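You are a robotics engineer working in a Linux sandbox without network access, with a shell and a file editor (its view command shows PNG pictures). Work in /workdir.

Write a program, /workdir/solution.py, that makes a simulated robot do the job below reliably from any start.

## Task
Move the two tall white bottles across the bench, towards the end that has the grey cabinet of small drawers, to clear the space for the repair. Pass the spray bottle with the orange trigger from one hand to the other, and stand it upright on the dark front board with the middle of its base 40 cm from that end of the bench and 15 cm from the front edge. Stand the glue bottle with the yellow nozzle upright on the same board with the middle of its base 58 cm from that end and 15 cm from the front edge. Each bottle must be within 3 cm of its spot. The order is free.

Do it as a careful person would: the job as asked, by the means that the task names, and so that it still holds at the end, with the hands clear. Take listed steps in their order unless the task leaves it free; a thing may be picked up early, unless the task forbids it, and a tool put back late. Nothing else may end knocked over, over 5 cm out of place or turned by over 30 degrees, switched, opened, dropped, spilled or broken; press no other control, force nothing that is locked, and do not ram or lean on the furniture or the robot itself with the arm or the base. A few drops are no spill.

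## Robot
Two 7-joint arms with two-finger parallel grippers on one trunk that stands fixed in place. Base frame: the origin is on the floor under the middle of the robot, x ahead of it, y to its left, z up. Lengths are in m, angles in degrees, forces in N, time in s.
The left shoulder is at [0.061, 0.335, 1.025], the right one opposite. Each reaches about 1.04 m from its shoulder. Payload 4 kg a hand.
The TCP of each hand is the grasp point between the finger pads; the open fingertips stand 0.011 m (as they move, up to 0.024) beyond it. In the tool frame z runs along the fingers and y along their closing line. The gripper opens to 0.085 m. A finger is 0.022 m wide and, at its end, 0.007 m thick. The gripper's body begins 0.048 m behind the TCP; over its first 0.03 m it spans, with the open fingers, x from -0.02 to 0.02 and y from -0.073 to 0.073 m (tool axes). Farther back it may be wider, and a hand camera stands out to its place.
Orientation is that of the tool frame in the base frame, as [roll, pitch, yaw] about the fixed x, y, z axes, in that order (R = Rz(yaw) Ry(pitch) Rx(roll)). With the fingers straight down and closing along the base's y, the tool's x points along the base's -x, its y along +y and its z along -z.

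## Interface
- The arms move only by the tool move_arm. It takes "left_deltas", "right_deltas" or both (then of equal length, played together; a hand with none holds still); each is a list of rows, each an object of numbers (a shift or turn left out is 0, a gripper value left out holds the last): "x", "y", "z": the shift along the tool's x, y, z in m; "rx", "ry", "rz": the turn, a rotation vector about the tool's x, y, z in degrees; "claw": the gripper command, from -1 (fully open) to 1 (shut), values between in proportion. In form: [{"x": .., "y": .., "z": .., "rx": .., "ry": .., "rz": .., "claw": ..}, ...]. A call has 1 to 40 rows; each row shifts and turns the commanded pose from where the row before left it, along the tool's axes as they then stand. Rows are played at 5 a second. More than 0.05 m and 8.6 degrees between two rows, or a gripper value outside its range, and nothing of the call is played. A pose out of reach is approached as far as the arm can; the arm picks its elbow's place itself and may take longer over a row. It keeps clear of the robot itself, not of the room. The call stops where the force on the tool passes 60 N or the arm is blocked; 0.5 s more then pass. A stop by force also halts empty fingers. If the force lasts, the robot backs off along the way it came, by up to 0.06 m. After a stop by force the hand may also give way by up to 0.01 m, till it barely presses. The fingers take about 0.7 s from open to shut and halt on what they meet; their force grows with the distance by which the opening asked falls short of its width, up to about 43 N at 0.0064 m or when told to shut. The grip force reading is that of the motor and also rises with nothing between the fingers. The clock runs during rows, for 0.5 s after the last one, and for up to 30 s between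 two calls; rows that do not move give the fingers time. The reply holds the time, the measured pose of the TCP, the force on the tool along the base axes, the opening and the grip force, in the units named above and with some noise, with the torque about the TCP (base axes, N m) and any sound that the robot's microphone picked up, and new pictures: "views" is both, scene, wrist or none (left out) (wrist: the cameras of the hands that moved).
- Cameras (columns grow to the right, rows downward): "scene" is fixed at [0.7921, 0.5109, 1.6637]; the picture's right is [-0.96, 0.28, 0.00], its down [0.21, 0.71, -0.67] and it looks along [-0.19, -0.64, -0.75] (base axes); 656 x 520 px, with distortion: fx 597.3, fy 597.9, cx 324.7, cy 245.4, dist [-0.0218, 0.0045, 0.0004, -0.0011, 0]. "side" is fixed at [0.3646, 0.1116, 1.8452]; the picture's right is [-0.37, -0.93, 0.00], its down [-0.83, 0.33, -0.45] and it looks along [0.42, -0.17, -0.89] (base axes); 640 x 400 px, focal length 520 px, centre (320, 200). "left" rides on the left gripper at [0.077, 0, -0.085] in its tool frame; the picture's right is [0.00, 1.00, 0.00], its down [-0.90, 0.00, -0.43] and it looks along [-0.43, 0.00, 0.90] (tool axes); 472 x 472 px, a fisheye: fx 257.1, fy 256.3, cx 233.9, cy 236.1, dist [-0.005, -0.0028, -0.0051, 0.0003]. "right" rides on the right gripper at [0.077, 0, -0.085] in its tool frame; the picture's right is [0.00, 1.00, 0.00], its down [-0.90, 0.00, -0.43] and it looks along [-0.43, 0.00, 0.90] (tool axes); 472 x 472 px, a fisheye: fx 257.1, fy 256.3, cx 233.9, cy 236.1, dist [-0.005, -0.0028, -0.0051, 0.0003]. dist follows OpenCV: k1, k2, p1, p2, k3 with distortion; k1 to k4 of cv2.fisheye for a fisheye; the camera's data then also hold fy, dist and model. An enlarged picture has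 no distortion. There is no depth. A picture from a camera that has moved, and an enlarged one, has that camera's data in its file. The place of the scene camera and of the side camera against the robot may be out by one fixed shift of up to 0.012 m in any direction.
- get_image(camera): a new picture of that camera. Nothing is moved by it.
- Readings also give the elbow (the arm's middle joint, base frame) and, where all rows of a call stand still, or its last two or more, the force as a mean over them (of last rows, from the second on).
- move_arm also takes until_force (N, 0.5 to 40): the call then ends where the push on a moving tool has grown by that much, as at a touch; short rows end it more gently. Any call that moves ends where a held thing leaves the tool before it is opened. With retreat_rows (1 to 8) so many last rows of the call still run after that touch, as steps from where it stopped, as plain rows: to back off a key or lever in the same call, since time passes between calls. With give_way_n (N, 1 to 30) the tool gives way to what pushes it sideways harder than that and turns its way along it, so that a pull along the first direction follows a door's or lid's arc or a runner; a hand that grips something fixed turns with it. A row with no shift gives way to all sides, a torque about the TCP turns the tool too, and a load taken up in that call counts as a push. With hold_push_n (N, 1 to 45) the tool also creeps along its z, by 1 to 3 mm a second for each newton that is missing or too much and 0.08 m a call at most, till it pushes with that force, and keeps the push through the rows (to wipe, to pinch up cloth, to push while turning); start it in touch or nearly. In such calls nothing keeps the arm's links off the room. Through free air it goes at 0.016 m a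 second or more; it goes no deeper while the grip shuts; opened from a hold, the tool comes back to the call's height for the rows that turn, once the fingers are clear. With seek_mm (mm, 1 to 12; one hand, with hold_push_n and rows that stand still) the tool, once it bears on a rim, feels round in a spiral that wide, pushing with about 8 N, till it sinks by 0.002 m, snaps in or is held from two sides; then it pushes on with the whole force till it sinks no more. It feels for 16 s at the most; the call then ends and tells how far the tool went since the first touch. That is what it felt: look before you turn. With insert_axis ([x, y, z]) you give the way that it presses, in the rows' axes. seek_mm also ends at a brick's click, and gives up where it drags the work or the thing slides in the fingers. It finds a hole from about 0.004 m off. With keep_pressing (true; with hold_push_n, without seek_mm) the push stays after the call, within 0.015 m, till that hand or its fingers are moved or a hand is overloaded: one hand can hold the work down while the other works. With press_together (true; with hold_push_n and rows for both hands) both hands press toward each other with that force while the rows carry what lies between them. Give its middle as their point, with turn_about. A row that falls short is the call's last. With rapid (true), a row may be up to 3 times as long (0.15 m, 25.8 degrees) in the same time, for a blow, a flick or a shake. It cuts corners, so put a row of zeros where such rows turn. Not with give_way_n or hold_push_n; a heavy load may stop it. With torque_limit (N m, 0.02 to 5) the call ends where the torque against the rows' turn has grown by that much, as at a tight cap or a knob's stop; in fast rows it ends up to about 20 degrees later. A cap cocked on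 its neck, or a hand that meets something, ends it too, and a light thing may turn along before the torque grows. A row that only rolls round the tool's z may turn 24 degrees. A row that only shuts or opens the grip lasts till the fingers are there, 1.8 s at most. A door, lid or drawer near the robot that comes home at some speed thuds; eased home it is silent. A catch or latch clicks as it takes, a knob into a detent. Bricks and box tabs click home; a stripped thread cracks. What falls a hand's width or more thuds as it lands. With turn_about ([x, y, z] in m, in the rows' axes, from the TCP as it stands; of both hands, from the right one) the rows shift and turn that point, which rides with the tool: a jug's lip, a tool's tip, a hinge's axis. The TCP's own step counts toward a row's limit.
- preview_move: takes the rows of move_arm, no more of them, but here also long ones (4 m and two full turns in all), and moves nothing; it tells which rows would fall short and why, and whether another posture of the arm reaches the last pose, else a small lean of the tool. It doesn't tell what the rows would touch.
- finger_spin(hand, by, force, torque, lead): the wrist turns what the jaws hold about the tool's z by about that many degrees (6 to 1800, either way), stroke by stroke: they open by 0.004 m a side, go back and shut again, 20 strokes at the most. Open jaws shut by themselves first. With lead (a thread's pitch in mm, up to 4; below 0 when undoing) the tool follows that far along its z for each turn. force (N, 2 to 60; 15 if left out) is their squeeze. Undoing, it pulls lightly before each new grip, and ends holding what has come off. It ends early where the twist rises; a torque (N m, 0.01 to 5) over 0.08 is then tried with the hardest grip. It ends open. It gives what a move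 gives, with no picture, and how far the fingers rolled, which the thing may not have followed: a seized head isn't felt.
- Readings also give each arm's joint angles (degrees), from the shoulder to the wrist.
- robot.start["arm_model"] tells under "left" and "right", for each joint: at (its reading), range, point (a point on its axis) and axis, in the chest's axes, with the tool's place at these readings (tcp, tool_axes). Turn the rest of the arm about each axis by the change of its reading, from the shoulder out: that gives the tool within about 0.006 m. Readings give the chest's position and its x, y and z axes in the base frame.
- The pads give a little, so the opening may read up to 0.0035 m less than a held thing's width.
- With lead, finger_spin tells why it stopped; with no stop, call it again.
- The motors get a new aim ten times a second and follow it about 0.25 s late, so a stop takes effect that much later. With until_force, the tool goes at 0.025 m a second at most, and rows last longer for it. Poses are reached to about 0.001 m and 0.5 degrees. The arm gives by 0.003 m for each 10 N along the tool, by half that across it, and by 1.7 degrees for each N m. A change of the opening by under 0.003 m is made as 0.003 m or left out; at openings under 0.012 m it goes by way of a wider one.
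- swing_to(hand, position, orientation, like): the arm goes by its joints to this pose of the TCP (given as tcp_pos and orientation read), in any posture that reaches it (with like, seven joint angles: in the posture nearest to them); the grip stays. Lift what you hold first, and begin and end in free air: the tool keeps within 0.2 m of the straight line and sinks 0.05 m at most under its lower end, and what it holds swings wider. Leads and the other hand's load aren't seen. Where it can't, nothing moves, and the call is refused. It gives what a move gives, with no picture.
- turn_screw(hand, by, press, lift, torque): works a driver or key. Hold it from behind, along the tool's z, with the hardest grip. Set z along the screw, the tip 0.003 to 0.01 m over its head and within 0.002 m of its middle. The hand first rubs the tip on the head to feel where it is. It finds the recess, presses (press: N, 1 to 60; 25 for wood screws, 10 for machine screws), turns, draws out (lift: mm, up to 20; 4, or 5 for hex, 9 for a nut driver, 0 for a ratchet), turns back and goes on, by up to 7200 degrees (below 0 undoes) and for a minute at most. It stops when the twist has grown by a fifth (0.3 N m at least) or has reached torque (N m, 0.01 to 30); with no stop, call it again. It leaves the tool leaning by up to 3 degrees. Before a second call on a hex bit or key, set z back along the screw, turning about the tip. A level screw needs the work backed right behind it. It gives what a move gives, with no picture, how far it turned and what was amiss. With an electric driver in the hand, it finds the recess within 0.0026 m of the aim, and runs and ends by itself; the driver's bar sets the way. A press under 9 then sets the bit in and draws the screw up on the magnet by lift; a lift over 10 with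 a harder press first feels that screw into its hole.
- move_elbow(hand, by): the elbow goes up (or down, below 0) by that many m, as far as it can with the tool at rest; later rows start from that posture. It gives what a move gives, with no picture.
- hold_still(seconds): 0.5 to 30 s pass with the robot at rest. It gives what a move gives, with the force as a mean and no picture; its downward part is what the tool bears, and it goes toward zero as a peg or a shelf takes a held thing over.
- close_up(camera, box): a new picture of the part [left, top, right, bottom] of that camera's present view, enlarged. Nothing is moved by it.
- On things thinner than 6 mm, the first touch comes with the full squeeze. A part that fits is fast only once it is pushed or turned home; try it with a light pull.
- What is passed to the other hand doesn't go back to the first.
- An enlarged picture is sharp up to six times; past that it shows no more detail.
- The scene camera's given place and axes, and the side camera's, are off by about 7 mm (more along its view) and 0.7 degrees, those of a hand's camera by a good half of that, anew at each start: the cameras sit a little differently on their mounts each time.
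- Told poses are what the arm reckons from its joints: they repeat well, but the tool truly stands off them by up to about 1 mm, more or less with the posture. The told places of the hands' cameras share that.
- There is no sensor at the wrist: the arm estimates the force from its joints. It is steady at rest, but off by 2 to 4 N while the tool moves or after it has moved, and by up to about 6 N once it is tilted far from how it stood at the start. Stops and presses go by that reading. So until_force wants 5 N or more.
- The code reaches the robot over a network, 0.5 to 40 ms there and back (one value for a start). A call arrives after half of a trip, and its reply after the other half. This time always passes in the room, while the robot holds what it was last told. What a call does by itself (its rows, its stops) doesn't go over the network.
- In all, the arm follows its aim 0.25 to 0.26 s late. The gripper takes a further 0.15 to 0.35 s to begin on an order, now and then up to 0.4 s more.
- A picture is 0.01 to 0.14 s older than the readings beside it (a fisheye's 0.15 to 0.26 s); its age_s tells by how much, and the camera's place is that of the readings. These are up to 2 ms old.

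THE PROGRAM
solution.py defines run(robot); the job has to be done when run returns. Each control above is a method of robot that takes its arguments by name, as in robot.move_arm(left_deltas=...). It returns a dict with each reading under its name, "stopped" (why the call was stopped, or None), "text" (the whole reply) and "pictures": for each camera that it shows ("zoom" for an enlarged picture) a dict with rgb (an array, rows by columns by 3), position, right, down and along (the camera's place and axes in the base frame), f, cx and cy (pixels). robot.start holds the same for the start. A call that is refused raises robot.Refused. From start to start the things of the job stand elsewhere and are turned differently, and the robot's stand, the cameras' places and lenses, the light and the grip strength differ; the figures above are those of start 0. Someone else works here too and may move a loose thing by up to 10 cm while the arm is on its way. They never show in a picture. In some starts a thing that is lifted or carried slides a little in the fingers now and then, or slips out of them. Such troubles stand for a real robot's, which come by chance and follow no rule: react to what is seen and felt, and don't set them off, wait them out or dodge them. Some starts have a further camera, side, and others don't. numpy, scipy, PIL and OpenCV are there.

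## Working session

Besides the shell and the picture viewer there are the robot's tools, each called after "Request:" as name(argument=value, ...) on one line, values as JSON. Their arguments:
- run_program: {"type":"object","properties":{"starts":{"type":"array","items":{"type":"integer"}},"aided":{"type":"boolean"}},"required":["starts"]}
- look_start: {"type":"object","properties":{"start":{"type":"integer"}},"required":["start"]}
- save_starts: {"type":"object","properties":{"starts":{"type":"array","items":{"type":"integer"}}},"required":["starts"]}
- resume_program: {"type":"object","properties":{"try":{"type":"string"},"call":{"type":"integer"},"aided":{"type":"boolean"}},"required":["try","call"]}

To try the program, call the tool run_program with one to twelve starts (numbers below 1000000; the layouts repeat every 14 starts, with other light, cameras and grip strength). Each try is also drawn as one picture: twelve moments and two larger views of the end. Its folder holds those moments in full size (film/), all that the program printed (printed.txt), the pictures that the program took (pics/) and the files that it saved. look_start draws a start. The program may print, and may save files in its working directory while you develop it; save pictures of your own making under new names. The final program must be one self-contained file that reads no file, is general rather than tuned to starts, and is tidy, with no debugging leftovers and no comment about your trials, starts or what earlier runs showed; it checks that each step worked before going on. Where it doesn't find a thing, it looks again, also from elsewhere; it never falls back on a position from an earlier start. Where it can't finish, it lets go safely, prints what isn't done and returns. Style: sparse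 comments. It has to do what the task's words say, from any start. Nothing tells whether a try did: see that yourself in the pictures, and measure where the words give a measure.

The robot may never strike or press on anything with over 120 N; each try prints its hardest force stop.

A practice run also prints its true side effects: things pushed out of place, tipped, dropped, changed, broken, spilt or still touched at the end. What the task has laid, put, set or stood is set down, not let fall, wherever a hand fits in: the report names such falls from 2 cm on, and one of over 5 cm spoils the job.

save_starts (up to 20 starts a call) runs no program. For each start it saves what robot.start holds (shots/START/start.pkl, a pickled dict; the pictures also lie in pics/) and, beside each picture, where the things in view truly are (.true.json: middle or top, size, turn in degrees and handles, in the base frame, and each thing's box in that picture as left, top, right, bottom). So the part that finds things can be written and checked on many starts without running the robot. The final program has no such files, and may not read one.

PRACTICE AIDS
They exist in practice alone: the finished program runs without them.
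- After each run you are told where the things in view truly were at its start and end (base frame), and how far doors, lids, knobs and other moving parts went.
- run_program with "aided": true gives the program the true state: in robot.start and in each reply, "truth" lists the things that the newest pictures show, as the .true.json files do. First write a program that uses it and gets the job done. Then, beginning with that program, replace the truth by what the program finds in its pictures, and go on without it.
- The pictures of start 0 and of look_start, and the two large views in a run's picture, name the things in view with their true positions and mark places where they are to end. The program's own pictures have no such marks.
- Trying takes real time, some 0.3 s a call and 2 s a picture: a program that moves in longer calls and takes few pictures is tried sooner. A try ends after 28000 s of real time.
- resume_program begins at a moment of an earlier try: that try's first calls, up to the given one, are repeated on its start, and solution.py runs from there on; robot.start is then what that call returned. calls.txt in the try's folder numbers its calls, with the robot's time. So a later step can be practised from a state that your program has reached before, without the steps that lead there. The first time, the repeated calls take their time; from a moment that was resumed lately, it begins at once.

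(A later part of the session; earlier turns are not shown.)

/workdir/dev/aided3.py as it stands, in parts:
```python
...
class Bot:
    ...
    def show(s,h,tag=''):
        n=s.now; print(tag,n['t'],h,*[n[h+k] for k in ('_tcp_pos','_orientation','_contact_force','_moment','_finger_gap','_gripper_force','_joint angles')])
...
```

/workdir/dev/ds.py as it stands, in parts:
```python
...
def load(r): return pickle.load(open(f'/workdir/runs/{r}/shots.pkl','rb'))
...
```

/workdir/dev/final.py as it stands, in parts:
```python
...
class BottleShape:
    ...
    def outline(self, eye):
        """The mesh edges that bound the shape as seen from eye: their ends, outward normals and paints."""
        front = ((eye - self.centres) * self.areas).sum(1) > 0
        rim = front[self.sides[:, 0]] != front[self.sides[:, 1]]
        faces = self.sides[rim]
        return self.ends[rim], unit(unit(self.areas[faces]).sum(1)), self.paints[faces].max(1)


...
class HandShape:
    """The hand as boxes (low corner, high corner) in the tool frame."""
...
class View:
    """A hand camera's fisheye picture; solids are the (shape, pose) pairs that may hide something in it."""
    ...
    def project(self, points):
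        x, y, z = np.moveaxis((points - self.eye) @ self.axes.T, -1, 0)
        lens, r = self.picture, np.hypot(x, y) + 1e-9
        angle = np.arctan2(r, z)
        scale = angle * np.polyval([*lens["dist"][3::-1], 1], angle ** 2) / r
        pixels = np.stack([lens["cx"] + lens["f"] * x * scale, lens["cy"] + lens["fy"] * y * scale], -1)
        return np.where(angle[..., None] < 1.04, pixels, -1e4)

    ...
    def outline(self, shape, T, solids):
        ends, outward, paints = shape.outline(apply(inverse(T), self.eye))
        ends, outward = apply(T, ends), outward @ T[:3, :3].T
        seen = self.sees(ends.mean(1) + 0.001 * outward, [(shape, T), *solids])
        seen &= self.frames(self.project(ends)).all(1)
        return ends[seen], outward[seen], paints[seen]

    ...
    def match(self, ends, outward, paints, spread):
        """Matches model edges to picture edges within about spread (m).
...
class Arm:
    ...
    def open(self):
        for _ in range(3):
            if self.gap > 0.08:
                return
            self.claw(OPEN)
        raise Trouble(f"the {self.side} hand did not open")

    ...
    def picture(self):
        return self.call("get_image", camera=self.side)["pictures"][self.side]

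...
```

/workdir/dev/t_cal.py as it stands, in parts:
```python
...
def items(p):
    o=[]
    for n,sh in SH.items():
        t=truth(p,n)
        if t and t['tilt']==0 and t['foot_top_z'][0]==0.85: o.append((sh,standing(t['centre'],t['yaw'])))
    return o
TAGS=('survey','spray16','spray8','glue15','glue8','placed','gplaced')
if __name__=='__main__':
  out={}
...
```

```bash
cd /workdir/runs; grep -v "glue seen -\|glue UNSEEN" 011_start2/log.txt | cut -c1-170 | sed 's/  */ /g' | head -150
```

```text
>> find_bench
1.4 L move_ [0.406 0.213 1.22 ] 0 90 F [-1.7, -0.7, -0.1] gap 0.0852 0.0 [ -6 11 -33 64 6 107 155] 
3.0 R move_ [ 0.424 -0.178 1.241] 45 90 F [0.9, 0.0, -2.9] gap 0.0852 0.0 [ -7 20 -52 53 17 114 144] 
10.1 L swing [0.6 0.55 1.22] 0 70 F [-1.0, -0.3, -0.5] gap 0.0852 0.0 [-24 27 8 42 -13 93 27] 
17.8 R swing [ 0.6 -0.451 1.24 ] 10 65 F [0.6, 0.4, -2.2] gap 0.0852 0.1 [-29 20 -18 53 -4 85 24] 
BENCH [0.64 0.683 0.85 ] -0.05 [0.64 0.68 0.85] [array([ 1.2, -2. , -6.3]), array([ 2.6, 3.1, -6.4])]
>> survey
21.9 L move_ [0.559 0.421 1.171] -45 22 F [0.2, 0.1, 1.1] gap 0.0852 0.0 [-49 19 -6 97 -69 79 114] 
24.7 R move_ [ 0.56 -0.461 1.201] 28 22 F [0.1, -1.1, -2.0] gap 0.0852 0.0 [-80 13 -40 102 -68 60 104] 
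 OBS4 spra seen - [0.85] [ 0.856 -0.276 0.85 ] yaw -90 tilt 0.0 ERR [ 3. -2. -0.] 0 ttilt 0 foot 0.85 1.2s
>> pick_up spray bottle 
>> close_on right spray bottle 140
28.6 R move_ [ 0.758 -0.392 1.032] 51 -4 F [-0.9, 0.1, -2.1] gap 0.0852 0.0 [-51 68 -42 74 -69 60 133] 
 OBS6 spra seen - [0.74] [ 0.853 -0.277 0.85 ] yaw -90 tilt 0.0 ERR [ 0. -3. -0.] 0 ttilt 0 foot 0.85 0.3s
30.4 R move_ [ 0.804 -0.336 1.039] 50 -4 F [-1.5, -0.1, -2.3] gap 0.0852 0.1 [-44 70 -44 71 -73 54 134] 
 OBS8 spra seen - [0.79] [ 0.853 -0.277 0.85 ] yaw -90 tilt 0.0 ERR [-0. -3. -1.] -0 ttilt 0 foot 0.85 0.3s
32.4 R move_ [ 0.852 -0.278 1.044] 50 -4 F [-1.6, -0.5, -2.3] gap 0.0852 0.0 [-36 71 -45 65 -75 49 133] 
 OBS10 spra seen - [0.75] [ 0.853 -0.278 0.85 ] yaw -90 tilt 0.0 ERR [ 0. -4. -1.] 0 ttilt 0 foot 0.85 0.3s
34.3 R move_ [ 0.852 -0.279 1.044] 49 -4 F [-1.2, -1.4, -2.3] gap 0.0296 35.1 [-36 71 -45 65 -75 49 133] 
35.6 R move_ [ 0.852 -0.279 1.069] 50 -4 F [-0.2, 0.6, -11.0] gap 0.0296 35.1 [-36 69 -45 65 -74 49 130] 
 OBS12 spra seen right [0.77] [ 0.855 -0.274 0.874] yaw -90 tilt 0.7 rel [-0.001 -0. 0.002] ERR [ 1. -1. -0.] 0 ttilt 0 foot 0.874 0.4s
>> carry spray bottle 
38.2 R move_ [ 0.796 -0.279 1.069] 50 -4 F [-0.6, 0.9, -9.7] gap 0.0296 34.9 [-43 66 -49 79 -79 47 140] 
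 OBS14 spra seen right [0.77] [ 0.799 -0.274 0.875] yaw -90 tilt 0.8 rel [-0.001 -0. 0.003] ERR [ 1. -1. -0.] 0 ttilt 0 foot 0.875 0.4s
40.9 R move_ [ 0.792 -0.224 1.069] 52 -4 F [-1.2, -1.2, -9.6] gap 0.0296 34.5 [-39 66 -50 80 -80 45 142] 
 OBS16 spra seen right [0.75] [ 0.794 -0.22 0.874] yaw -87 tilt 0.7 rel [-0.001 -0. 0.002] ERR [ 1. -1. -1.] 0 ttilt 0 foot 0.874 0.4s
43.6 R move_ [ 0.788 -0.171 1.068] 56 -4 F [-1.5, 0.0, -9.7] gap 0.0296 34.8 [-34 66 -51 79 -80 44 142] 
 OBS18 spra seen right [0.76] [ 0.791 -0.166 0.874] yaw -83 tilt 0.7 rel [-0.001 -0. 0.002] ERR [ 1. -1. -1.] 0 ttilt 0 foot 0.874 0.5s
46.1 R move_ [ 0.785 -0.116 1.068] 59 -4 F [0.3, 0.5, -10.5] gap 0.0296 34.7 [-30 67 -52 79 -81 42 143] 
 OBS20 spra seen right [0.76] [ 0.788 -0.111 0.874] yaw -80 tilt 1.1 rel [-0. -0. 0.003] ERR [ 0. -1. -0.] 1 ttilt 0 foot 0.874 2.2s
50.6 R move_ [ 0.78 -0.062 1.068] 62 -4 F [-0.2, -0.7, -9.2] gap 0.0296 34.5 [-25 68 -52 76 -80 41 142] 
 OBS22 spra seen right [0.78] [ 0.782 -0.057 0.874] yaw -77 tilt 0.7 rel [-0. -0. 0.003] ERR [ 1. -1. -0.] 0 ttilt 0 foot 0.874 0.4s
53.2 R move_ [ 0.778 -0.008 1.069] 65 -4 F [-2.0, -1.4, -11.2] gap 0.0296 34.6 [-19 69 -52 73 -80 41 140] 
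 OBS24 spra seen right [0.79] [ 0.78 -0.003 0.874] yaw -74 tilt 0.9 rel [-0.001 -0. 0.002] ERR [ 2. -1. -1.] 0 ttilt 0 foot 0.874 0.4s
55.7 R move_ [0.772 0.046 1.069] 69 -4 F [-0.7, 0.0, -10.6] gap 0.0296 34.4 [-13 70 -51 68 -78 40 137] 
 OBS26 spra seen right [0.8] [0.776 0.05 0.874] yaw -70 tilt 0.9 rel [-0.001 -0. 0.002] ERR [ 1. -1. -0.] 1 ttilt 1 foot 0.874 2.1s
60.7 R move_ [0.769 0.099 1.07 ] 72 -4 F [-1.6, 1.1, -11.0] gap 0.0296 34.7 [ -7 71 -50 62 -75 41 132] 
 OBS28 spra seen right [0.77] [0.772 0.105 0.875] yaw -67 tilt 1.0 rel [-0.001 0. 0.003] ERR [ 2. -0. -1.] 0 ttilt 0 foot 0.875 2.2s
>> pass_over
>> close_on left spray bottle 0
65.9 L move_ [0.708 0.251 0.995] -67 15 F [1.3, -1.0, -0.2] gap 0.0852 0.0 [-28 53 -15 80 -72 70 129] 
 OBS30 spra seen right [0.69] [0.773 0.104 0.875] yaw -67 tilt 1.0 rel [-0.001 0.001 0.003] ERR [ 2. -1. -0.] -0 ttilt 0 foot 0.875 2.7s
70.5 L move_ [0.737 0.184 0.974] -67 15 F [0.8, -0.9, 0.4] gap 0.0852 0.0 [-22 56 -17 77 -75 63 129] 
 OBS32 spra seen right [0.68] [0.773 0.102 0.875] yaw -67 tilt 0.7 rel [-0. 0. 0.002] ERR [ 2. -2. -0.] -0 ttilt 0 foot 0.875 2.6s
74.8 L move_ [0.765 0.117 0.955] -67 15 F [0.7, -1.7, -0.1] gap 0.0852 0.0 [-15 60 -18 73 -77 57 128] 
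 OBS34 spra seen right [0.74] [0.771 0.1 0.876] yaw -68 tilt 0.4 rel [-0. -0. 0.001] ERR [ 1. -3. 0.] -1 ttilt 0 foot 0.875 1.9s
78.9 L move_ [0.765 0.117 0.955] -68 15 F [-2.2, -1.6, -0.8] gap 0.0564 34.6 [-15 60 -18 73 -77 57 128] 
81.4 R move_ [0.769 0.099 1.069] 72 -4 F [-1.0, -0.1, -1.9] gap 0.0852 0.1 [ -7 71 -50 62 -75 42 132] 
 OBS36 spra seen left [0.85] [0.773 0.103 0.874] yaw -68 tilt 1.1 rel [ 0.005 -0.001 0.016] ERR [ 1. -3. -1.] 0 ttilt 1 foot 0.873 1.7s
84.2 R move_ [0.768 0.1 1.065] 72 -4 F [-1.0, -0.2, -1.8] gap 0.0852 0.1 [ -7 72 -50 62 -75 42 132] 
86.5 R move_ [ 0.732 -0.015 1.056] 72 -4 F [-1.4, 0.6, -1.7] gap 0.0852 0.0 [-22 69 -51 76 -74 47 137] 
 OBS38 spra seen left [0.75] [0.771 0.102 0.873] yaw -68 tilt 0.1 rel [ 0.003 -0. 0.015] ERR [ 1. -0. -2.] -0 ttilt 1 foot 0.873 1.2s
>> carry spray bottle 
89.8 L move_ [0.771 0.177 0.954] -63 15 F [0.3, -1.6, -2.3] gap 0.0564 34.6 [-20 59 -16 74 -78 59 129] 
 OBS40 spra seen left [0.78] [0.778 0.162 0.873] yaw -65 tilt 0.3 rel [0.004 0. 0.016] ERR [ 1. -1. -1.] -2 ttilt 1 foot 0.873 1.1s
93.0 L move_ [0.775 0.235 0.953] -59 15 F [-0.9, -0.8, -2.9] gap 0.0564 34.4 [-24 59 -16 75 -78 60 130] 
 OBS42 spra seen left [0.77] [0.783 0.221 0.872] yaw -61 tilt 0.1 rel [0.004 0. 0.016] ERR [ 1. -1. -2.] -2 ttilt 1 foot 0.872 0.3s
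95.6 L move_ [0.78 0.295 0.954] -55 16 F [1.4, -1.6, -1.8] gap 0.0564 34.4 [-28 59 -14 74 -78 61 128] 
 OBS44 spra seen left [0.72] [0.79 0.283 0.872] yaw -56 tilt 0.7 rel [ 0.003 -0.001 0.016] ERR [ 1. -1. -1.] -1 ttilt 1 foot 0.873 1.2s
>> set_down spray bottle 
98.1 L move_ [0.78 0.296 0.941] -55 15 F [0.9, -1.2, -2.7] gap 0.0564 34.8 [-29 60 -15 75 -79 61 131] 
100.8 L move_ [0.78 0.296 0.93 ] -55 15 F [2.2, -1.6, -0.2] gap 0.0564 34.7 [-29 62 -15 75 -79 60 132] 
 OBS46 spra seen left [0.74] [0.79 0.283 0.849] yaw -56 tilt 0.5 rel [ 0.004 -0. 0.016] ERR [ 1. -2. -1.] -1 ttilt 0 foot 0.85 1.2s
103.3 L move_ [0.78 0.295 0.929] -55 15 F [0.6, -2.7, -1.2] gap 0.0852 0.0 [-29 62 -15 75 -79 60 132] 
104.4 L move_ [0.78 0.295 0.925] -55 15 F [0.7, -3.8, -0.6] gap 0.0852 0.0 [-29 62 -15 75 -79 60 132] 
106.7 L move_ [0.713 0.39 0.956] -55 15 F [2.5, -1.6, -0.6] gap 0.0852 0.2 [-39 57 -12 79 -74 70 132] 
 OBS48 spra seen - [0.62] [0.79 0.284 0.85 ] yaw -54 tilt 0.0 ERR [ 1. -0. -1.] 1 ttilt 0 foot 0.85 1.0s
>> survey
110.5 L move_ [0.559 0.42 1.17 ] -45 22 F [1.2, -2.2, -0.8] gap 0.0852 0.0 [-51 19 -8 97 -68 78 114] 
115.0 R move_ [ 0.559 -0.46 1.2 ] 28 22 F [0.8, 1.9, -2.0] gap 0.0852 0.2 [-82 14 -43 102 -67 59 104] 
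 OBS50 spra seen - [0.86] [0.79 0.284 0.85 ] yaw -54 tilt 0.0 ERR [ 1. -0. -1.] 1 ttilt 0 foot 0.85 0.2s
>> pick_up glue bottle 
>> close_on left glue bottle 180
120.5 L move_ [ 0.8 -0.037 0.963] -56 20 F [1.3, -2.0, -1.2] gap 0.0852 0.2 [ 2 58 -21 73 -92 30 128] 
 OBS52 spra UNSEEN - [0.0] [0.79 0.284 0.85 ] yaw -54 tilt 0.0 ERR [ 1. -0. -1.] 1 ttilt 0 foot 0.85 0.2s
122.6 L move_ [ 0.847 -0.094 0.94 ] -63 20 F [1.1, -2.0, -0.7] gap 0.0852 0.0 [ 10 69 -12 46 -75 40 104] 
 OBS54 spra seen - [0.66] [0.79 0.284 0.85 ] yaw -54 tilt 0.0 ERR [ 1. -0. -1.] 1 ttilt 0 foot 0.85 0.2s
124.5 L move_ [ 0.88 -0.157 0.916] -61 20 F [1.0, -0.3, -1.8] gap 0.0852 0.1 [ 18 80 -6 24 -69 40 88] 
 OBS56 spra seen - [0.76] [0.79 0.284 0.85 ] yaw -54 tilt 0.0 ERR [ 1. -0. -1.] 1 ttilt 0 foot 0.85 0.2s
126.8 L move_ [ 0.88 -0.157 0.916] -61 20 F [0.0, 0.3, -1.7] gap 0.0399 33.9 [ 18 80 -6 24 -69 39 88] 
128.1 L move_ [ 0.879 -0.156 0.922] -62 21 F [0.5, -0.8, -4.3] gap 0.0399 34.1 [ 18 79 -5 24 -68 40 85] 
Setback: the left hand did not arrive: it fell short.
>> let_go
 OBS58 spra seen - [0.74] [0.79 0.284 0.85 ] yaw -54 tilt 0.0 ERR [ 1. -0. -1.] 1 ttilt 0 foot 0.85 0.4s
 OBS58 glue seen left [0.66] [ 0.881 -0.158 0.856] yaw 121 tilt 1.2 rel [ 0.001 -0.001 0.004] ERR [ 2. -1. -1.] -1 ttilt 1 foot 0.856 0.4s
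>> set_down glue bottle 
129.7 L move_ [ 0.88 -0.156 0.942] -61 19 F [0.4, -1.7, -2.7] gap 0.0399 34.4 [ 17 78 -7 26 -69 40 88] 
133.0 L move_ [ 0.88 -0.156 0.921] -61 19 F [1.4, -2.0, -2.1] gap 0.0399 34.4 [ 17 80 -8 26 -70 39 91] 
 OBS60 spra seen - [0.76] [0.79 0.284 0.85 ] yaw -54 tilt 0.0 ERR [ 1. -0. -1.] 1 ttilt 0 foot 0.85 0.3s
 OBS60 glue seen left [0.68] [ 0.884 -0.159 0.855] yaw 121 tilt 1.0 rel [ 0.001 -0.001 0.004] ERR [ 1. -1. -0.] -1 ttilt 1 foot 0.854 0.3s
135.1 L move_ [ 0.88 -0.156 0.916] -61 19 F [0.5, -2.6, 3.9] gap 0.0399 33.7 [ 17 80 -9 26 -70 38 92] 
 OBS62 spra seen - [0.77] [0.79 0.284 0.85 ] yaw -54 tilt 0.0 ERR [ 1. -0. -1.] 1 ttilt 0 foot 0.85 0.3s
 OBS62 glue seen left [0.65] [ 0.884 -0.159 0.851] yaw 121 tilt 1.2 rel [ 0. -0.001 0.003] ERR [ 1. -1. -0.] -1 ttilt 1 foot 0.85 0.3s
137.6 L move_ [ 0.88 -0.156 0.916] -61 19 F [0.9, -2.4, 1.1] gap 0.0852 0.0 [ 17 80 -9 26 -70 38 92] 
138.7 L move_ [ 0.88 -0.155 0.908] -61 19 F [0.8, -1.5, -1.2] gap 0.0852 0.1 [ 17 81 -9 26 -70 38 93] 
140.8 L move_ [ 0.825 -0.056 0.947] -61 19 F [-0.1, -2.2, -0.7] gap 0.0852 0.0 [ 3 65 -21 60 -79 35 118] 
>> survey
146.2 L move_ [0.56 0.421 1.167] -45 22 F [-1.1, -0.9, -0.6] gap 0.0852 0.0 [-54 20 -12 97 -68 77 114] 
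 OBS64 spra seen - [0.84] [0.79 0.284 0.85 ] yaw -54 tilt 0.0 ERR [ 1. -0. -1.] 1 ttilt 0 foot 0.85 0.3s
>> pick_up glue bottle 
>> close_on left glue bottle 180
151.7 L move_ [ 0.817 -0.03 0.966] -62 20 F [0.0, -2.2, -0.1] gap 0.0852 0.0 [ 0 62 -20 62 -75 38 114] 
 OBS66 spra seen - [0.76] [0.79 0.284 0.85 ] yaw -54 tilt 0.0 ERR [ 1. -0. -1.] 1 ttilt 0 foot 0.85 0.3s
153.7 L move_ [ 0.847 -0.094 0.94 ] -62 20 F [0.9, -1.6, -1.3] gap 0.0852 0.0 [ 8 69 -18 48 -72 36 106] 
 OBS68 spra seen - [0.7] [0.79 0.284 0.85 ] yaw -54 tilt 0.0 ERR [ 1. -0. -1.] 1 ttilt 0 foot 0.85 0.3s
155.8 L move_ [ 0.88 -0.157 0.916] -62 20 F [0.2, -1.6, -0.2] gap 0.0852 0.1 [ 17 80 -10 24 -65 39 87] 
 OBS70 spra seen - [0.75] [0.79 0.284 0.85 ] yaw -54 tilt 0.0 ERR [ 1. -0. -1.] 1 ttilt 0 foot 0.85 0.3s
158.3 L move_ [ 0.88 -0.157 0.916] -62 20 F [-0.5, -0.9, 1.5] gap 0.0399 34.2 [ 17 81 -9 22 -65 40 86] 
159.6 L move_ [ 0.879 -0.155 0.928] -62 21 F [2.8, -0.9, -3.9] gap 0.0399 34.9 [ 17 80 -8 22 -63 41 83] 
Setback: the left hand did not arrive: it fell short.
>> let_go
 OBS72 spra seen - [0.72] [0.79 0.284 0.85 ] yaw -54 tilt 0.0 ERR [ 1. -0. -1.] 1 ttilt 0 foot 0.85 0.4s
 OBS72 glue seen left [0.62] [ 0.882 -0.159 0.861] yaw 120 tilt 0.7 rel [ 0.001 -0.001 0.005] ERR [ 2. -1. -1.] -1 ttilt 1 foot 0.861 0.4s
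>> set_down glue bottle 
162.0 L move_ [ 0.881 -0.156 0.949] -62 19 F [0.4, -3.8, -3.6] gap 0.0399 34.6 [ 17 79 -9 23 -64 41 85] 
166.3 L move_ [ 0.88 -0.156 0.92 ] -62 19 F [0.3, -0.3, -3.3] gap 0.0399 34.7 [ 16 81 -11 23 -65 40 88] 
 OBS74 spra seen - [0.76] [0.79 0.284 0.85 ] yaw -54 tilt 0.0 ERR [ 1. -0. -1.] 1 ttilt 0 foot 0.85 0.8s
 OBS74 glue seen left [0.61, 0.61] [ 0.884 -0.159 0.854] yaw 119 tilt 0.7 rel [ 0. -0.001 0.005] ERR [ 1. -1. -0.] -2 ttilt 1 foot 0.853 0.8s
168.6 L move_ [ 0.88 -0.155 0.92 ] -62 19 F [1.0, -2.4, -1.3] gap 0.0852 0.0 [ 16 80 -11 24 -65 40 89] 
169.7 L move_ [ 0.88 -0.155 0.916] -62 19 F [0.1, -3.6, 0.1] gap 0.0852 0.1 [ 16 81 -12 24 -65 40 89] 
172.6 L move_ [ 0.826 -0.055 0.955] -62 19 F [0.3, -2.5, 0.2] gap 0.0852 0.0 [ 3 64 -21 58 -76 37 114] 
>> survey
178.0 L move_ [0.559 0.419 1.172] -45 22 F [1.0, -2.6, -2.5] gap 0.0852 0.1 [-55 19 -14 97 -67 76 112] 
 OBS76 spra seen - [0.85] [0.79 0.284 0.85 ] yaw -54 tilt 0.0 ERR [ 1. -0. -1.] 1 ttilt 0 foot 0.85 0.2s
>> pick_up glue bottle 
 preview left left hand would fall short: row 3 (row 3: joint 4 at its end (1 is at the shoulder); short by 0.011 m and 0.0 degrees; no clear posture reaches the la
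>> close_on left glue bottle 190
183.5 L move_ [ 0.797 -0.044 0.968] -54 20 F [0.5, -1.1, -0.5] gap 0.0852 0.0 [ 0 57 -26 74 -95 25 133] 
 OBS78 spra UNSEEN - [0.0] [0.79 0.284 0.85 ] yaw -54 tilt 0.0 ERR [ 1. -0. -1.] 1 ttilt 0 foot 0.85 0.2s
186.2 L move_ [ 0.838 -0.101 0.941] -52 20 F [1.2, -1.6, -0.2] gap 0.0852 0.0 [ 8 65 -24 62 -93 20 128] 
 OBS80 spra seen - [0.78] [0.79 0.284 0.85 ] yaw -54 tilt 0.0 ERR [ 1. -0. -1.] 1 ttilt 0 foot 0.85 0.2s
188.3 L move_ [ 0.881 -0.158 0.915] -51 20 F [-0.3, -1.1, -1.1] gap 0.0852 0.0 [ 18 74 -14 41 -80 22 104] 
 OBS82 spra seen - [0.78] [0.79 0.284 0.85 ] yaw -54 tilt 0.0 ERR [ 1. -0. -1.] 1 ttilt 0 foot 0.85 0.3s
190.6 L move_ [ 0.88 -0.158 0.915] -51 20 F [-2.0, -1.3, -1.9] gap 0.0417 34.2 [ 18 74 -15 41 -80 22 104] 
191.9 L move_ [ 0.88 -0.158 0.94 ] -51 20 F [-0.3, -0.9, -3.0] gap 0.0417 33.9 [ 18 72 -12 41 -78 23 98] 
 OBS84 spra UNSEEN - [0.0] [0.79 0.284 0.85 ] yaw -54 tilt 0.0 ERR [ 1. -0. -1.] 1 ttilt 0 foot 0.85 0.3s
 OBS84 glue seen left [0.75] [ 0.885 -0.158 0.876] yaw 122 tilt 0.9 rel [ 0.001 -0.002 0.003] ERR [ 2. -1. -0.] 2 ttilt 0 foot 0.875 0.3s
>> carry glue bottle 
193.8 L move_ [ 0.849 -0.157 0.941] -51 20 F [-1.2, -1.7, -3.1] gap 0.0417 34.3 [ 15 68 -23 52 -87 17 117] 
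 OBS86 spra seen - [0.78] [0.79 0.284 0.85 ] yaw -54 tilt 0.0 ERR [ 1. -0. -1.] 1 ttilt 0 foot 0.85 0.3s
 OBS86 glue seen left [0.71] [ 0.853 -0.158 0.876] yaw 121 tilt 0.9 rel [ 0.001 -0.001 0.004] ERR [ 1. -1. -0.] 1 ttilt 0 foot 0.875 0.3s
195.6 L move_ [ 0.815 -0.159 0.94 ] -51 20 F [0.1, -0.9, -2.5] gap 0.0417 34.2 [ 13 65 -27 62 -110 15 143] 
 OBS88 spra seen - [0.79] [0.79 0.284 0.85 ] yaw -54 tilt 0.0 ERR [ 1. -0. -1.] 1 ttilt 0 foot 0.85 0.3s
 OBS88 glue seen left [0.73] [ 0.819 -0.16 0.874] yaw 122 tilt 0.9 rel [ 0.001 -0.002 0.003] ERR [ 2. -1. -1.] 2 ttilt 0 foot 0.874 0.3s
198.1 L move_ [ 0.809 -0.105 0.941] -47 20 F [0.4, -0.4, -2.1] gap 0.0417 34.0 [ 15 59 -15 73 -129 23 152] 
 OBS90 spra seen - [0.79] [0.79 0.284 0.85 ] yaw -54 tilt 0.0 ERR [ 1. -0. -1.] 1 ttilt 0 foot 0.85 0.3s
 OBS90 glue seen left [0.7] [ 0.813 -0.106 0.876] yaw 126 tilt 0.8 rel [ 0.001 -0.001 0.004] ERR [ 1. -1. -0.] 1 ttilt 0 foot 0.876 0.3s
200.3 L move_ [ 0.804 -0.054 0.94 ] -43 20 F [0.5, -2.1, -4.3] gap 0.0417 34.3 [ 15 55 -7 81 -136 30 154] 
 OBS92 spra seen - [0.78] [0.79 0.284 0.85 ] yaw -54 tilt 0.0 ERR [ 1. -0. -1.] 1 ttilt 0 foot 0.85 0.3s
 OBS92 glue seen left [0.73] [ 0.808 -0.055 0.875] yaw 130 tilt 1.0 rel [ 0.001 -0.001 0.004] ERR [ 2. -1. -1.] 1 ttilt 0 foot 0.875 0.3s
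```

```bash
cd /workdir/runs; cat > ../dev/stat.py <<'E'
import sys,re,glob,numpy as np
np.set_printoptions(precision=2,suppress=True,linewidth=200)
G={}
for d in sorted(sum([glob.glob(f'/workdir/runs/{a}*') for a in sys.argv[1:]],[])):
    for l in open(d+'/log.txt'):
        m=re.match(r'\s*OBS(\d+) (\w+) (\w+) (\S+) (\[.*?\]|None).*ERR \[(.*?)\] (\S+) ttilt (\S+)',l)
        if not m or m[3]!='seen': continue
        e=np.array(m[6].split(),float); c=max(eval(m[5])); tl=float(re.search(r' tilt (\S+)',l)[1])
        G.setdefault((m[2],m[4]),[]).append([*e,float(m[7]),tl-float(m[8]),c])
        if np.linalg.norm(e)>12 or abs(float(m[7]))>15 or abs(tl-float(m[8]))>4: print(d.split('/')[-1],re.sub(' +',' ',l.strip()))
for k,v in G.items(): v=np.array(v); print(k,len(v),v.mean(0),v.std(0),'min credit',v[:,-1].min())
E
python ../dev/stat.py 011; grep BENCH 011*/log.txt | cut -c1-80; grep "glue" 011_start2/log.txt | head -24 | sed 's/  */ /g' | cut -c1-110;  grep -B4 -A9 Setback 011_start13/log.txt | grep -v "glue seen -\|glue UNSEEN" | sed 's/  */ /g' | cut -c1-150| head -42
```

```text
011_start2 OBS40 glue seen - [0.0, 0.24, 0.51, 0.0, 0.5, 0.0, 0.51] [0.906 0.67 0.85 ] yaw -5 tilt 0.0 ERR [ 26. 829. 0.] 54 ttilt 0 foot 0.85 1.1s
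011_start7 OBS50 glue seen - [0.41, 0.48, 0.48, 0.39, 0.33, 0.48, 0.13] [ 0.77 -0.177 0.85 ] yaw 66 tilt 0.0 ERR [ 5. -2. 0.] -28 ttilt 0 foot 0.85 1.5s
011_start7 OBS54 glue seen - [0.53, 0.28, 0.22, 0.26, 0.53, 0.53, 0.52] [ 0.777 -0.231 0.85 ] yaw 83 tilt 0.0 ERR [ 12. -56. -0.] -11 ttilt 0 foot 0.85 1.2s
011_start7 OBS66 glue seen right [0.53, 0.54] [ 0.764 -0.18 0.852] yaw 121 tilt 6.3 rel [-0.026 0. 0. ] ERR [1. 6. 1.] 36 ttilt 0 foot 0.85 0.9s
011_start7 OBS68 glue seen right [0.57, 0.56] [ 0.764 -0.179 0.852] yaw 119 tilt 6.8 rel [-0.026 0. 0. ] ERR [1. 6. 1.] 34 ttilt 0 foot 0.85 0.9s
011_start7 OBS70 glue seen right [0.55, 0.55] [ 0.765 -0.179 0.853] yaw 120 tilt 0.6 rel [-0.026 0.001 0.001] ERR [1. 6. 0.] 35 ttilt 6 foot 0.849 1.1s
('spra', '-') 107 [ 0.81 -0.46 -0.49  0.87  0.    0.73] [1.33 1.77 0.5  0.57 0.   0.08] min credit 0.49
('glue', '-') 130 [ 1.13  7.14 -0.03  1.15  0.    0.72] [ 3.13 72.6   0.17  6.58  0.    0.12] min credit 0.41
('spra', 'right') 57 [ 0.68 -1.37 -0.11  0.49  0.64  0.74] [1.11 0.67 0.67 0.6  0.44 0.05] min credit 0.6
('spra', 'left') 40 [ 1.27 -1.75  0.82  1.6   0.39  0.69] [1.67 2.29 2.3  3.75 0.67 0.1 ] min credit 0.5
('glue', 'left') 23 [ 1.83 -0.91 -0.13 -0.52  0.47  0.71] [0.56 0.28 0.54 2.12 0.5  0.07] min credit 0.59
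('glue', 'right') 15 [0.53 2.6  0.   6.93 0.97 0.73] [ 0.62  1.78  0.63 14.04  2.69  0.09] min credit 0.54
011_start13/log.txt:BENCH [0.54  0.731 0.85 ] 0.05 [0.54 0.73 0.85] [array([ 0.7
011_start2/log.txt:BENCH [0.64  0.683 0.85 ] -0.05 [0.64 0.68 0.85] [array([ 1.2
011_start4/log.txt:BENCH [0.592 0.68  0.85 ] -0.0 [0.59 0.68 0.85] [array([ 5.9,
011_start7/log.txt:BENCH [0.589 0.629 0.85 ] -0.0 [0.59 0.63 0.85] [array([-2.7,
 OBS4 glue seen - [0.87] [ 0.882 -0.159 0.85 ] yaw 122 tilt 0.0 ERR [2. 0. 0.] 1 ttilt 0 foot 0.85 1.2s
 OBS6 glue seen - [0.9] [ 0.88 -0.158 0.85 ] yaw 122 tilt 0.0 ERR [0. 1. 0.] 1 ttilt 0 foot 0.85 0.3s
 OBS8 glue seen - [0.91] [ 0.879 -0.158 0.85 ] yaw 123 tilt 0.0 ERR [-1. 1. -0.] 2 ttilt 0 foot 0.85 0.3s
 OBS10 glue seen - [0.91] [ 0.88 -0.158 0.85 ] yaw 122 tilt 0.0 ERR [-0. 1. 0.] 1 ttilt 0 foot 0.85 0.3s
 OBS12 glue seen - [0.85] [ 0.88 -0.158 0.85 ] yaw 122 tilt 0.0 ERR [-0. 1. 0.] 1 ttilt 0 foot 0.85 0.4s
 OBS14 glue seen - [0.89] [ 0.88 -0.158 0.85 ] yaw 122 tilt 0.0 ERR [-0. 1. 0.] 1 ttilt 0 foot 0.85 0.4s
 OBS16 glue seen - [0.86] [ 0.88 -0.158 0.85 ] yaw 122 tilt 0.0 ERR [-0. 1. 0.] 1 ttilt 0 foot 0.85 0.4s
 OBS18 glue seen - [0.69] [ 0.88 -0.158 0.85 ] yaw 122 tilt 0.0 ERR [-0. 1. 0.] 1 ttilt 0 foot 0.85 0.5s
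 OBS20 glue seen - [0.41, 0.0, 0.0, 0.0, 0.0, 0.41, 0.0] [ 0.88 -0.158 0.85 ] yaw 122 tilt 0.0 ERR [-0. 1. 0.]
 OBS22 glue seen - [0.73] [ 0.88 -0.158 0.85 ] yaw 122 tilt 0.0 ERR [-0. 1. 0.] 1 ttilt 0 foot 0.85 0.4s
 OBS24 glue UNSEEN - [0.0] [ 0.88 -0.158 0.85 ] yaw 122 tilt 0.0 ERR [-0. 1. 0.] 1 ttilt 0 foot 0.85 0.4s
 OBS26 glue UNSEEN - [0.0, 0.0, 0.0, 0.0, 0.0, 0.0, 0.0] [ 0.88 -0.158 0.85 ] yaw 122 tilt 0.0 ERR [-0. 1. 0.]
 OBS28 glue UNSEEN - [0.37, 0.0, 0.0, 0.0, 0.0, 0.0, 0.0] [ 0.88 -0.158 0.85 ] yaw 122 tilt 0.0 ERR [-0. 1. 0.
 OBS30 glue UNSEEN - [0.0, 0.0, 0.0, 0.0, 0.0, 0.0, 0.31] [ 0.88 -0.158 0.85 ] yaw 122 tilt 0.0 ERR [-0. 1. 0.
 OBS32 glue UNSEEN - [0.0, 0.0, 0.0, 0.0, 0.0, 0.0, 0.0] [ 0.88 -0.158 0.85 ] yaw 122 tilt 0.0 ERR [-0. 1. 0.]
 OBS34 glue UNSEEN - [0.0, 0.0, 0.0, 0.0, 0.0, 0.0, 0.0] [ 0.88 -0.158 0.85 ] yaw 122 tilt 0.0 ERR [-0. 1. 0.]
 OBS36 glue UNSEEN - [0.0, 0.0, 0.0, 0.0, 0.0] [ 0.88 -0.158 0.85 ] yaw 122 tilt 0.0 ERR [-0. 1. 0.] 1 ttilt 0
 OBS38 glue UNSEEN - [0.0, 0.14, 0.23, 0.14, 0.0, 0.0, 0.0] [ 0.88 -0.158 0.85 ] yaw 122 tilt 0.0 ERR [-0. 1. 
 OBS40 glue seen - [0.0, 0.24, 0.51, 0.0, 0.5, 0.0, 0.51] [0.906 0.67 0.85 ] yaw -5 tilt 0.0 ERR [ 26. 829. 0.
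 OBS42 glue UNSEEN - [0.0] [0.906 0.67 0.85 ] yaw -5 tilt 0.0 ERR [ 26. 829. 0.] 54 ttilt 0 foot 0.85 0.3s
 OBS44 glue seen - [0.0, 0.55, 0.56, 0.56, 0.59, 0.38, 0.6] [ 0.885 -0.161 0.85 ] yaw 128 tilt 0.0 ERR [ 5. -2
 OBS46 glue seen - [0.41, 0.26, 0.12, 0.0, 0.0, 0.57, 0.57] [ 0.883 -0.159 0.85 ] yaw 122 tilt 0.0 ERR [ 3. -0
 OBS48 glue seen - [0.54, 0.3, 0.31, 0.0, 0.0, 0.53, 0.0] [ 0.883 -0.158 0.85 ] yaw 123 tilt 0.0 ERR [ 3. 1. -
 OBS50 glue seen - [0.89] [ 0.881 -0.158 0.85 ] yaw 124 tilt 0.0 ERR [ 1. 1. -0.] 3 ttilt 0 foot 0.85 0.2s
>> carry spray bottle 
95.2 L move_ [0.622 0.16 0.957] -72 15 F [-1.6, -0.2, 5.6] gap 0.0556 31.0 [-26 51 -19 98 -77 63 144] 
 OBS44 spra seen left [0.66] [0.626 0.141 0.851] yaw -72 tilt 0.4 rel [-0.02 0.001 0.025] ERR [ 1. -2. 0.] 1 ttilt 0 foot 0.85 1.3s
Setback: the spray bottle has slid in the left hand.
>> let_go
 OBS46 spra seen left [0.66] [0.626 0.141 0.851] yaw -72 tilt 0.4 rel [-0.02 0.001 0.025] ERR [ 1. -3. 0.] 1 ttilt 0 foot 0.85 1.3s
>> set_down spray bottle 
99.0 L move_ [0.622 0.161 0.957] -72 15 F [0.6, -1.6, 2.7] gap 0.0556 30.3 [-26 51 -19 98 -77 63 145] 
100.3 L move_ [0.622 0.161 0.957] -72 15 F [-0.7, 0.2, 10.2] gap 0.0556 30.9 [-26 51 -19 98 -77 63 145] 
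 OBS48 spra seen left [0.64] [0.626 0.142 0.851] yaw -72 tilt 0.2 rel [-0.02 0.001 0.026] ERR [ 1. -2. 0.] 1 ttilt 0 foot 0.85 1.3s
103.1 L move_ [0.622 0.161 0.956] -72 14 F [-0.1, 1.1, 2.7] gap 0.0852 0.1 [-26 51 -19 98 -77 63 145] 
--
133.3 L move_ [0.652 0.25 0.958] -64 15 F [-1.6, -2.2, 5.4] gap 0.0559 30.8 [-33 51 -16 96 -77 65 143] 
 OBS62 spra seen left [0.51, 0.51] [0.663 0.23 0.855] yaw -61 tilt 2.3 rel [-0.015 -0.001 0.031] ERR [ 4. -4. 4.] 11 ttilt 2 foot 0.85 0.9s
Setback: the spray bottle has slid in the left hand.
>> let_go
 OBS64 spra seen left [0.53, 0.53] [0.663 0.23 0.855] yaw -61 tilt 2.2 rel [-0.015 -0.001 0.031] ERR [ 4. -4. 4.] 11 ttilt 2 foot 0.85 1.1s
>> set_down spray bottle 
136.4 L move_ [0.651 0.254 0.958] -64 13 F [0.3, -1.7, 7.8] gap 0.0559 30.8 [-34 53 -17 96 -78 66 145] 
138.2 L move_ [0.651 0.252 0.957] -64 13 F [-1.2, -0.2, 2.7] gap 0.0559 30.1 [-34 53 -17 96 -78 66 146] stopped in row 6 (left hand): the force on the
 OBS66 spra seen left [0.55, 0.54] [0.663 0.23 0.855] yaw -61 tilt 1.4 rel [-0.016 -0. 0.031] ERR [ 3. -3. 4.] 11 ttilt 1 foot 0.85 1.0s
140.8 L move_ [0.651 0.251 0.957] -64 12 F [-1.9, -0.9, 3.5] gap 0.0559 30.1 [-34 53 -18 95 -78 67 146] stopped in row 6 (left hand): the force on the
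--
>> carry spray bottle 
168.6 L move_ [0.668 0.294 0.956] -63 15 F [-2.4, -1.6, 2.1] gap 0.0553 30.6 [-35 54 -16 89 -73 68 138] 
 OBS82 spra seen left [0.5, 0.5] [0.683 0.27 0.855] yaw -61 tilt 1.7 rel [-0.012 -0. 0.035] ERR [ 4. -6. 4.] 5 ttilt 0 foot 0.85 0.9s
Setback: the spray bottle has slid in the left hand.
>> let_go
 OBS84 spra seen left [0.52, 0.52] [0.683 0.27 0.855] yaw -61 tilt 1.8 rel [-0.013 -0. 0.035] ERR [ 4. -6. 4.] 5 ttilt 0 foot 0.85 1.0s
>> set_down spray bottle 
171.5 L move_ [0.669 0.297 0.956] -63 13 F [-0.4, -1.9, 5.4] gap 0.0553 29.6 [-36 55 -16 89 -73 69 138] 
173.2 L move_ [0.669 0.298 0.956] -63 13 F [0.0, -0.9, 0.7] gap 0.0553 30.4 [-36 55 -16 89 -73 69 139] stopped in row 6 (left hand): the force on the 
 OBS86 spra seen left [0.54, 0.54] [0.682 0.272 0.855] yaw -61 tilt 1.5 rel [-0.013 -0. 0.035] ERR [ 4. -6. 4.] 5 ttilt 1 foot 0.85 1.0s
175.7 L move_ [0.669 0.298 0.956] -63 14 F [-0.7, -0.5, -0.6] gap 0.0553 30.4 [-36 55 -16 89 -73 69 138] stopped in row 5 (left hand): the force on th
--
237.7 L move_ [ 0.678 -0.038 0.915] -27 20 F [-2.4, 0.8, 2.7] gap 0.0399 30.0 [ 69 62 58 112 -165 51 122] 
239.1 L move_ [ 0.678 -0.038 0.942] -27 20 F [-2.1, 2.6, 2.3] gap 0.0399 30.1 [ 70 59 59 112 -162 49 122] 
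 OBS116 spra seen - [0.69] [0.69 0.329 0.85 ] yaw -55 tilt 0.0 ERR [ 2. -2. -0.] 1 ttilt 0 foot 0.85 1.0s
 OBS116 glue seen left [0.59, 0.59] [ 0.685 -0.042 0.851] yaw -30 tilt 1.3 rel [-0.022 0. 0.014] ERR [ 3. -1. 0.] -4 ttilt 0 foot 0.85 1.0s
Setback: the glue bottle has slid in the left hand.
>> let_go
 OBS118 spra seen - [0.69] [0.69 0.329 0.85 ] yaw -55 tilt 0.0 ERR [ 2. -2. -0.] 1 ttilt 0 foot 0.85 0.3s
```

```bash
cd /workdir/dev; cat > show.py <<'E'
import sys; from ds import *
import final as M
def obs(r,n):
    S=load(r); P=S[n-2:n]; hands=[(M.HandShape(p['gap']),p['hand']) for p in P]
    return P,[M.View(dict(p,rgb=cv2.imdecode(p['rgb'],1)),p['hand'][:3,:3]@p['off'],hands) for p in P]
def paint(v,items):
    im=v.picture['rgb'].copy()
    for sh,T in items:
        e,_,pa=v.outline(sh,T,[i for i in items if i[0] is not sh])
        for (a,b),c in zip(v.project(e),pa): cv2.line(im,tuple((a*16).astype(int)),tuple((b*16).astype(int)),[(255,0,0),(0,0,255),(0,255,0)][c],1,cv2.LINE_AA,4)
    return im
if __name__=='__main__':
    ims=[]
    for a in sys.argv[1:]:
        r,ns=a.split(':')
        for n in ns.split(','):
            P,V=obs(r,int(n)); it=[(s,T) for s,T in zip((M.SPRAY_SHAPE,M.GLUE_SHAPE),P[1]['est']) if T is not None]
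            for v in V: im=paint(v,it); cv2.putText(im,f'{r}:{n}',(4,14),0,.45,(255,255,0)); ims.append(im)
    while len(ims)%4: ims.append(ims[0]*0)
    cv2.imwrite('/workdir/pics/show.png',np.vstack([np.hstack(ims[i:i+4]) for i in range(0,len(ims),4)])[...,::-1])
E
python show.py 011_start2:40 011_start7:54,66 011_start13:62,116,82; grep -B14 -A22 Setback ../runs/011_start7/log.txt | grep -v "spra" | sed 's/  */ /g' | cut -c1-150
```

```text
>> close_on right glue bottle -10
130.9 R move_ [ 0.738 -0.314 0.965] 80 20 F [0.1, -1.0, 0.5] gap 0.0852 0.0 [-26 68 -7 42 -60 92 112] 
 OBS60 glue seen - [0.81] [ 0.763 -0.175 0.85 ] yaw 93 tilt 0.0 ERR [-2. 0. 0.] -1 ttilt 0 foot 0.85 0.3s
133.5 R move_ [ 0.755 -0.249 0.942] 83 20 F [-0.7, -1.6, -1.6] gap 0.0852 0.1 [-20 72 -9 39 -60 90 112] 
 OBS62 glue seen - [0.84] [ 0.764 -0.175 0.85 ] yaw 94 tilt 0.0 ERR [-1. -0. 0.] 0 ttilt 0 foot 0.85 0.3s
135.6 R move_ [ 0.762 -0.178 0.915] 85 20 F [0.4, -1.3, -0.3] gap 0.0852 0.0 [-15 74 -10 41 -60 84 113] 
 OBS64 glue seen - [0.87] [ 0.764 -0.174 0.85 ] yaw 96 tilt 0.0 ERR [-1. 1. 0.] 2 ttilt 0 foot 0.85 0.3s
138.4 R move_ [ 0.763 -0.179 0.916] 85 20 F [-0.4, -1.1, -0.8] gap 0.0415 26.6 [-15 73 -10 41 -60 84 113] 
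140.5 R move_ [ 0.763 -0.178 0.941] 85 20 F [0.2, -2.0, 1.4] gap 0.0391 26.3 [-15 72 -10 40 -60 85 111] 
 OBS66 glue seen right [0.53, 0.54] [ 0.764 -0.18 0.852] yaw 121 tilt 6.3 rel [-0.026 0. 0. ] ERR [1. 6. 1.] 36 ttilt 0 foot 0.85 0.9s
Setback: the glue bottle has slid in the right hand.
>> let_go
 OBS68 glue seen right [0.57, 0.56] [ 0.764 -0.179 0.852] yaw 119 tilt 6.8 rel [-0.026 0. 0. ] ERR [1. 6. 1.] 34 ttilt 0 foot 0.85 0.9s
>> set_down glue bottle 
143.6 R move_ [ 0.765 -0.169 0.941] 85 26 F [0.2, -0.6, 0.7] gap 0.0391 25.5 [-12 70 -8 39 -57 84 106] 
145.2 R move_ [ 0.765 -0.169 0.941] 85 26 F [-0.1, -0.7, 0.7] gap 0.0391 26.0 [-12 69 -8 39 -57 84 106] stopped in row 5 (right hand): the force on th
 OBS70 glue seen right [0.55, 0.55] [ 0.765 -0.179 0.853] yaw 120 tilt 0.6 rel [-0.026 0.001 0.001] ERR [1. 6. 0.] 35 ttilt 6 foot 0.849 1.1s
148.6 R move_ [ 0.766 -0.168 0.942] 85 27 F [-0.3, -1.2, 0.9] gap 0.0852 0.0 [-12 69 -7 38 -56 84 106] 
149.7 R move_ [ 0.765 -0.167 0.938] 85 27 F [-0.4, -1.1, 3.0] gap 0.0852 0.0 [-12 69 -7 39 -56 84 106] 
151.8 R move_ [ 0.756 -0.274 0.99 ] 85 27 F [0.3, -0.6, -1.1] gap 0.0852 0.0 [-20 71 -8 26 -54 97 100] 
>> survey
155.3 R move_ [ 0.559 -0.46 1.2 ] 28 22 F [0.0, 0.2, -0.8] gap 0.0852 0.1 [-47 10 0 103 -74 68 107] 
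 OBS72 glue seen - [0.75] [ 0.762 -0.182 0.85 ] yaw 80 tilt 0.0 ERR [-1. 2. -0.] -4 ttilt 0 foot 0.85 0.3s
>> pick_up glue bottle 
>> close_on right glue bottle 0
159.7 R move_ [ 0.736 -0.324 0.967] 79 20 F [0.4, -0.4, -0.7] gap 0.0852 0.0 [-27 68 -9 43 -59 92 113] 
 OBS74 glue seen - [0.8] [ 0.761 -0.185 0.85 ] yaw 85 tilt 0.0 ERR [-2. -1. 0.] 1 ttilt 0 foot 0.85 0.3s
162.3 R move_ [ 0.755 -0.258 0.94 ] 85 20 F [-0.4, -0.5, -0.9] gap 0.0852 0.0 [-21 74 -10 33 -58 93 110] 
```

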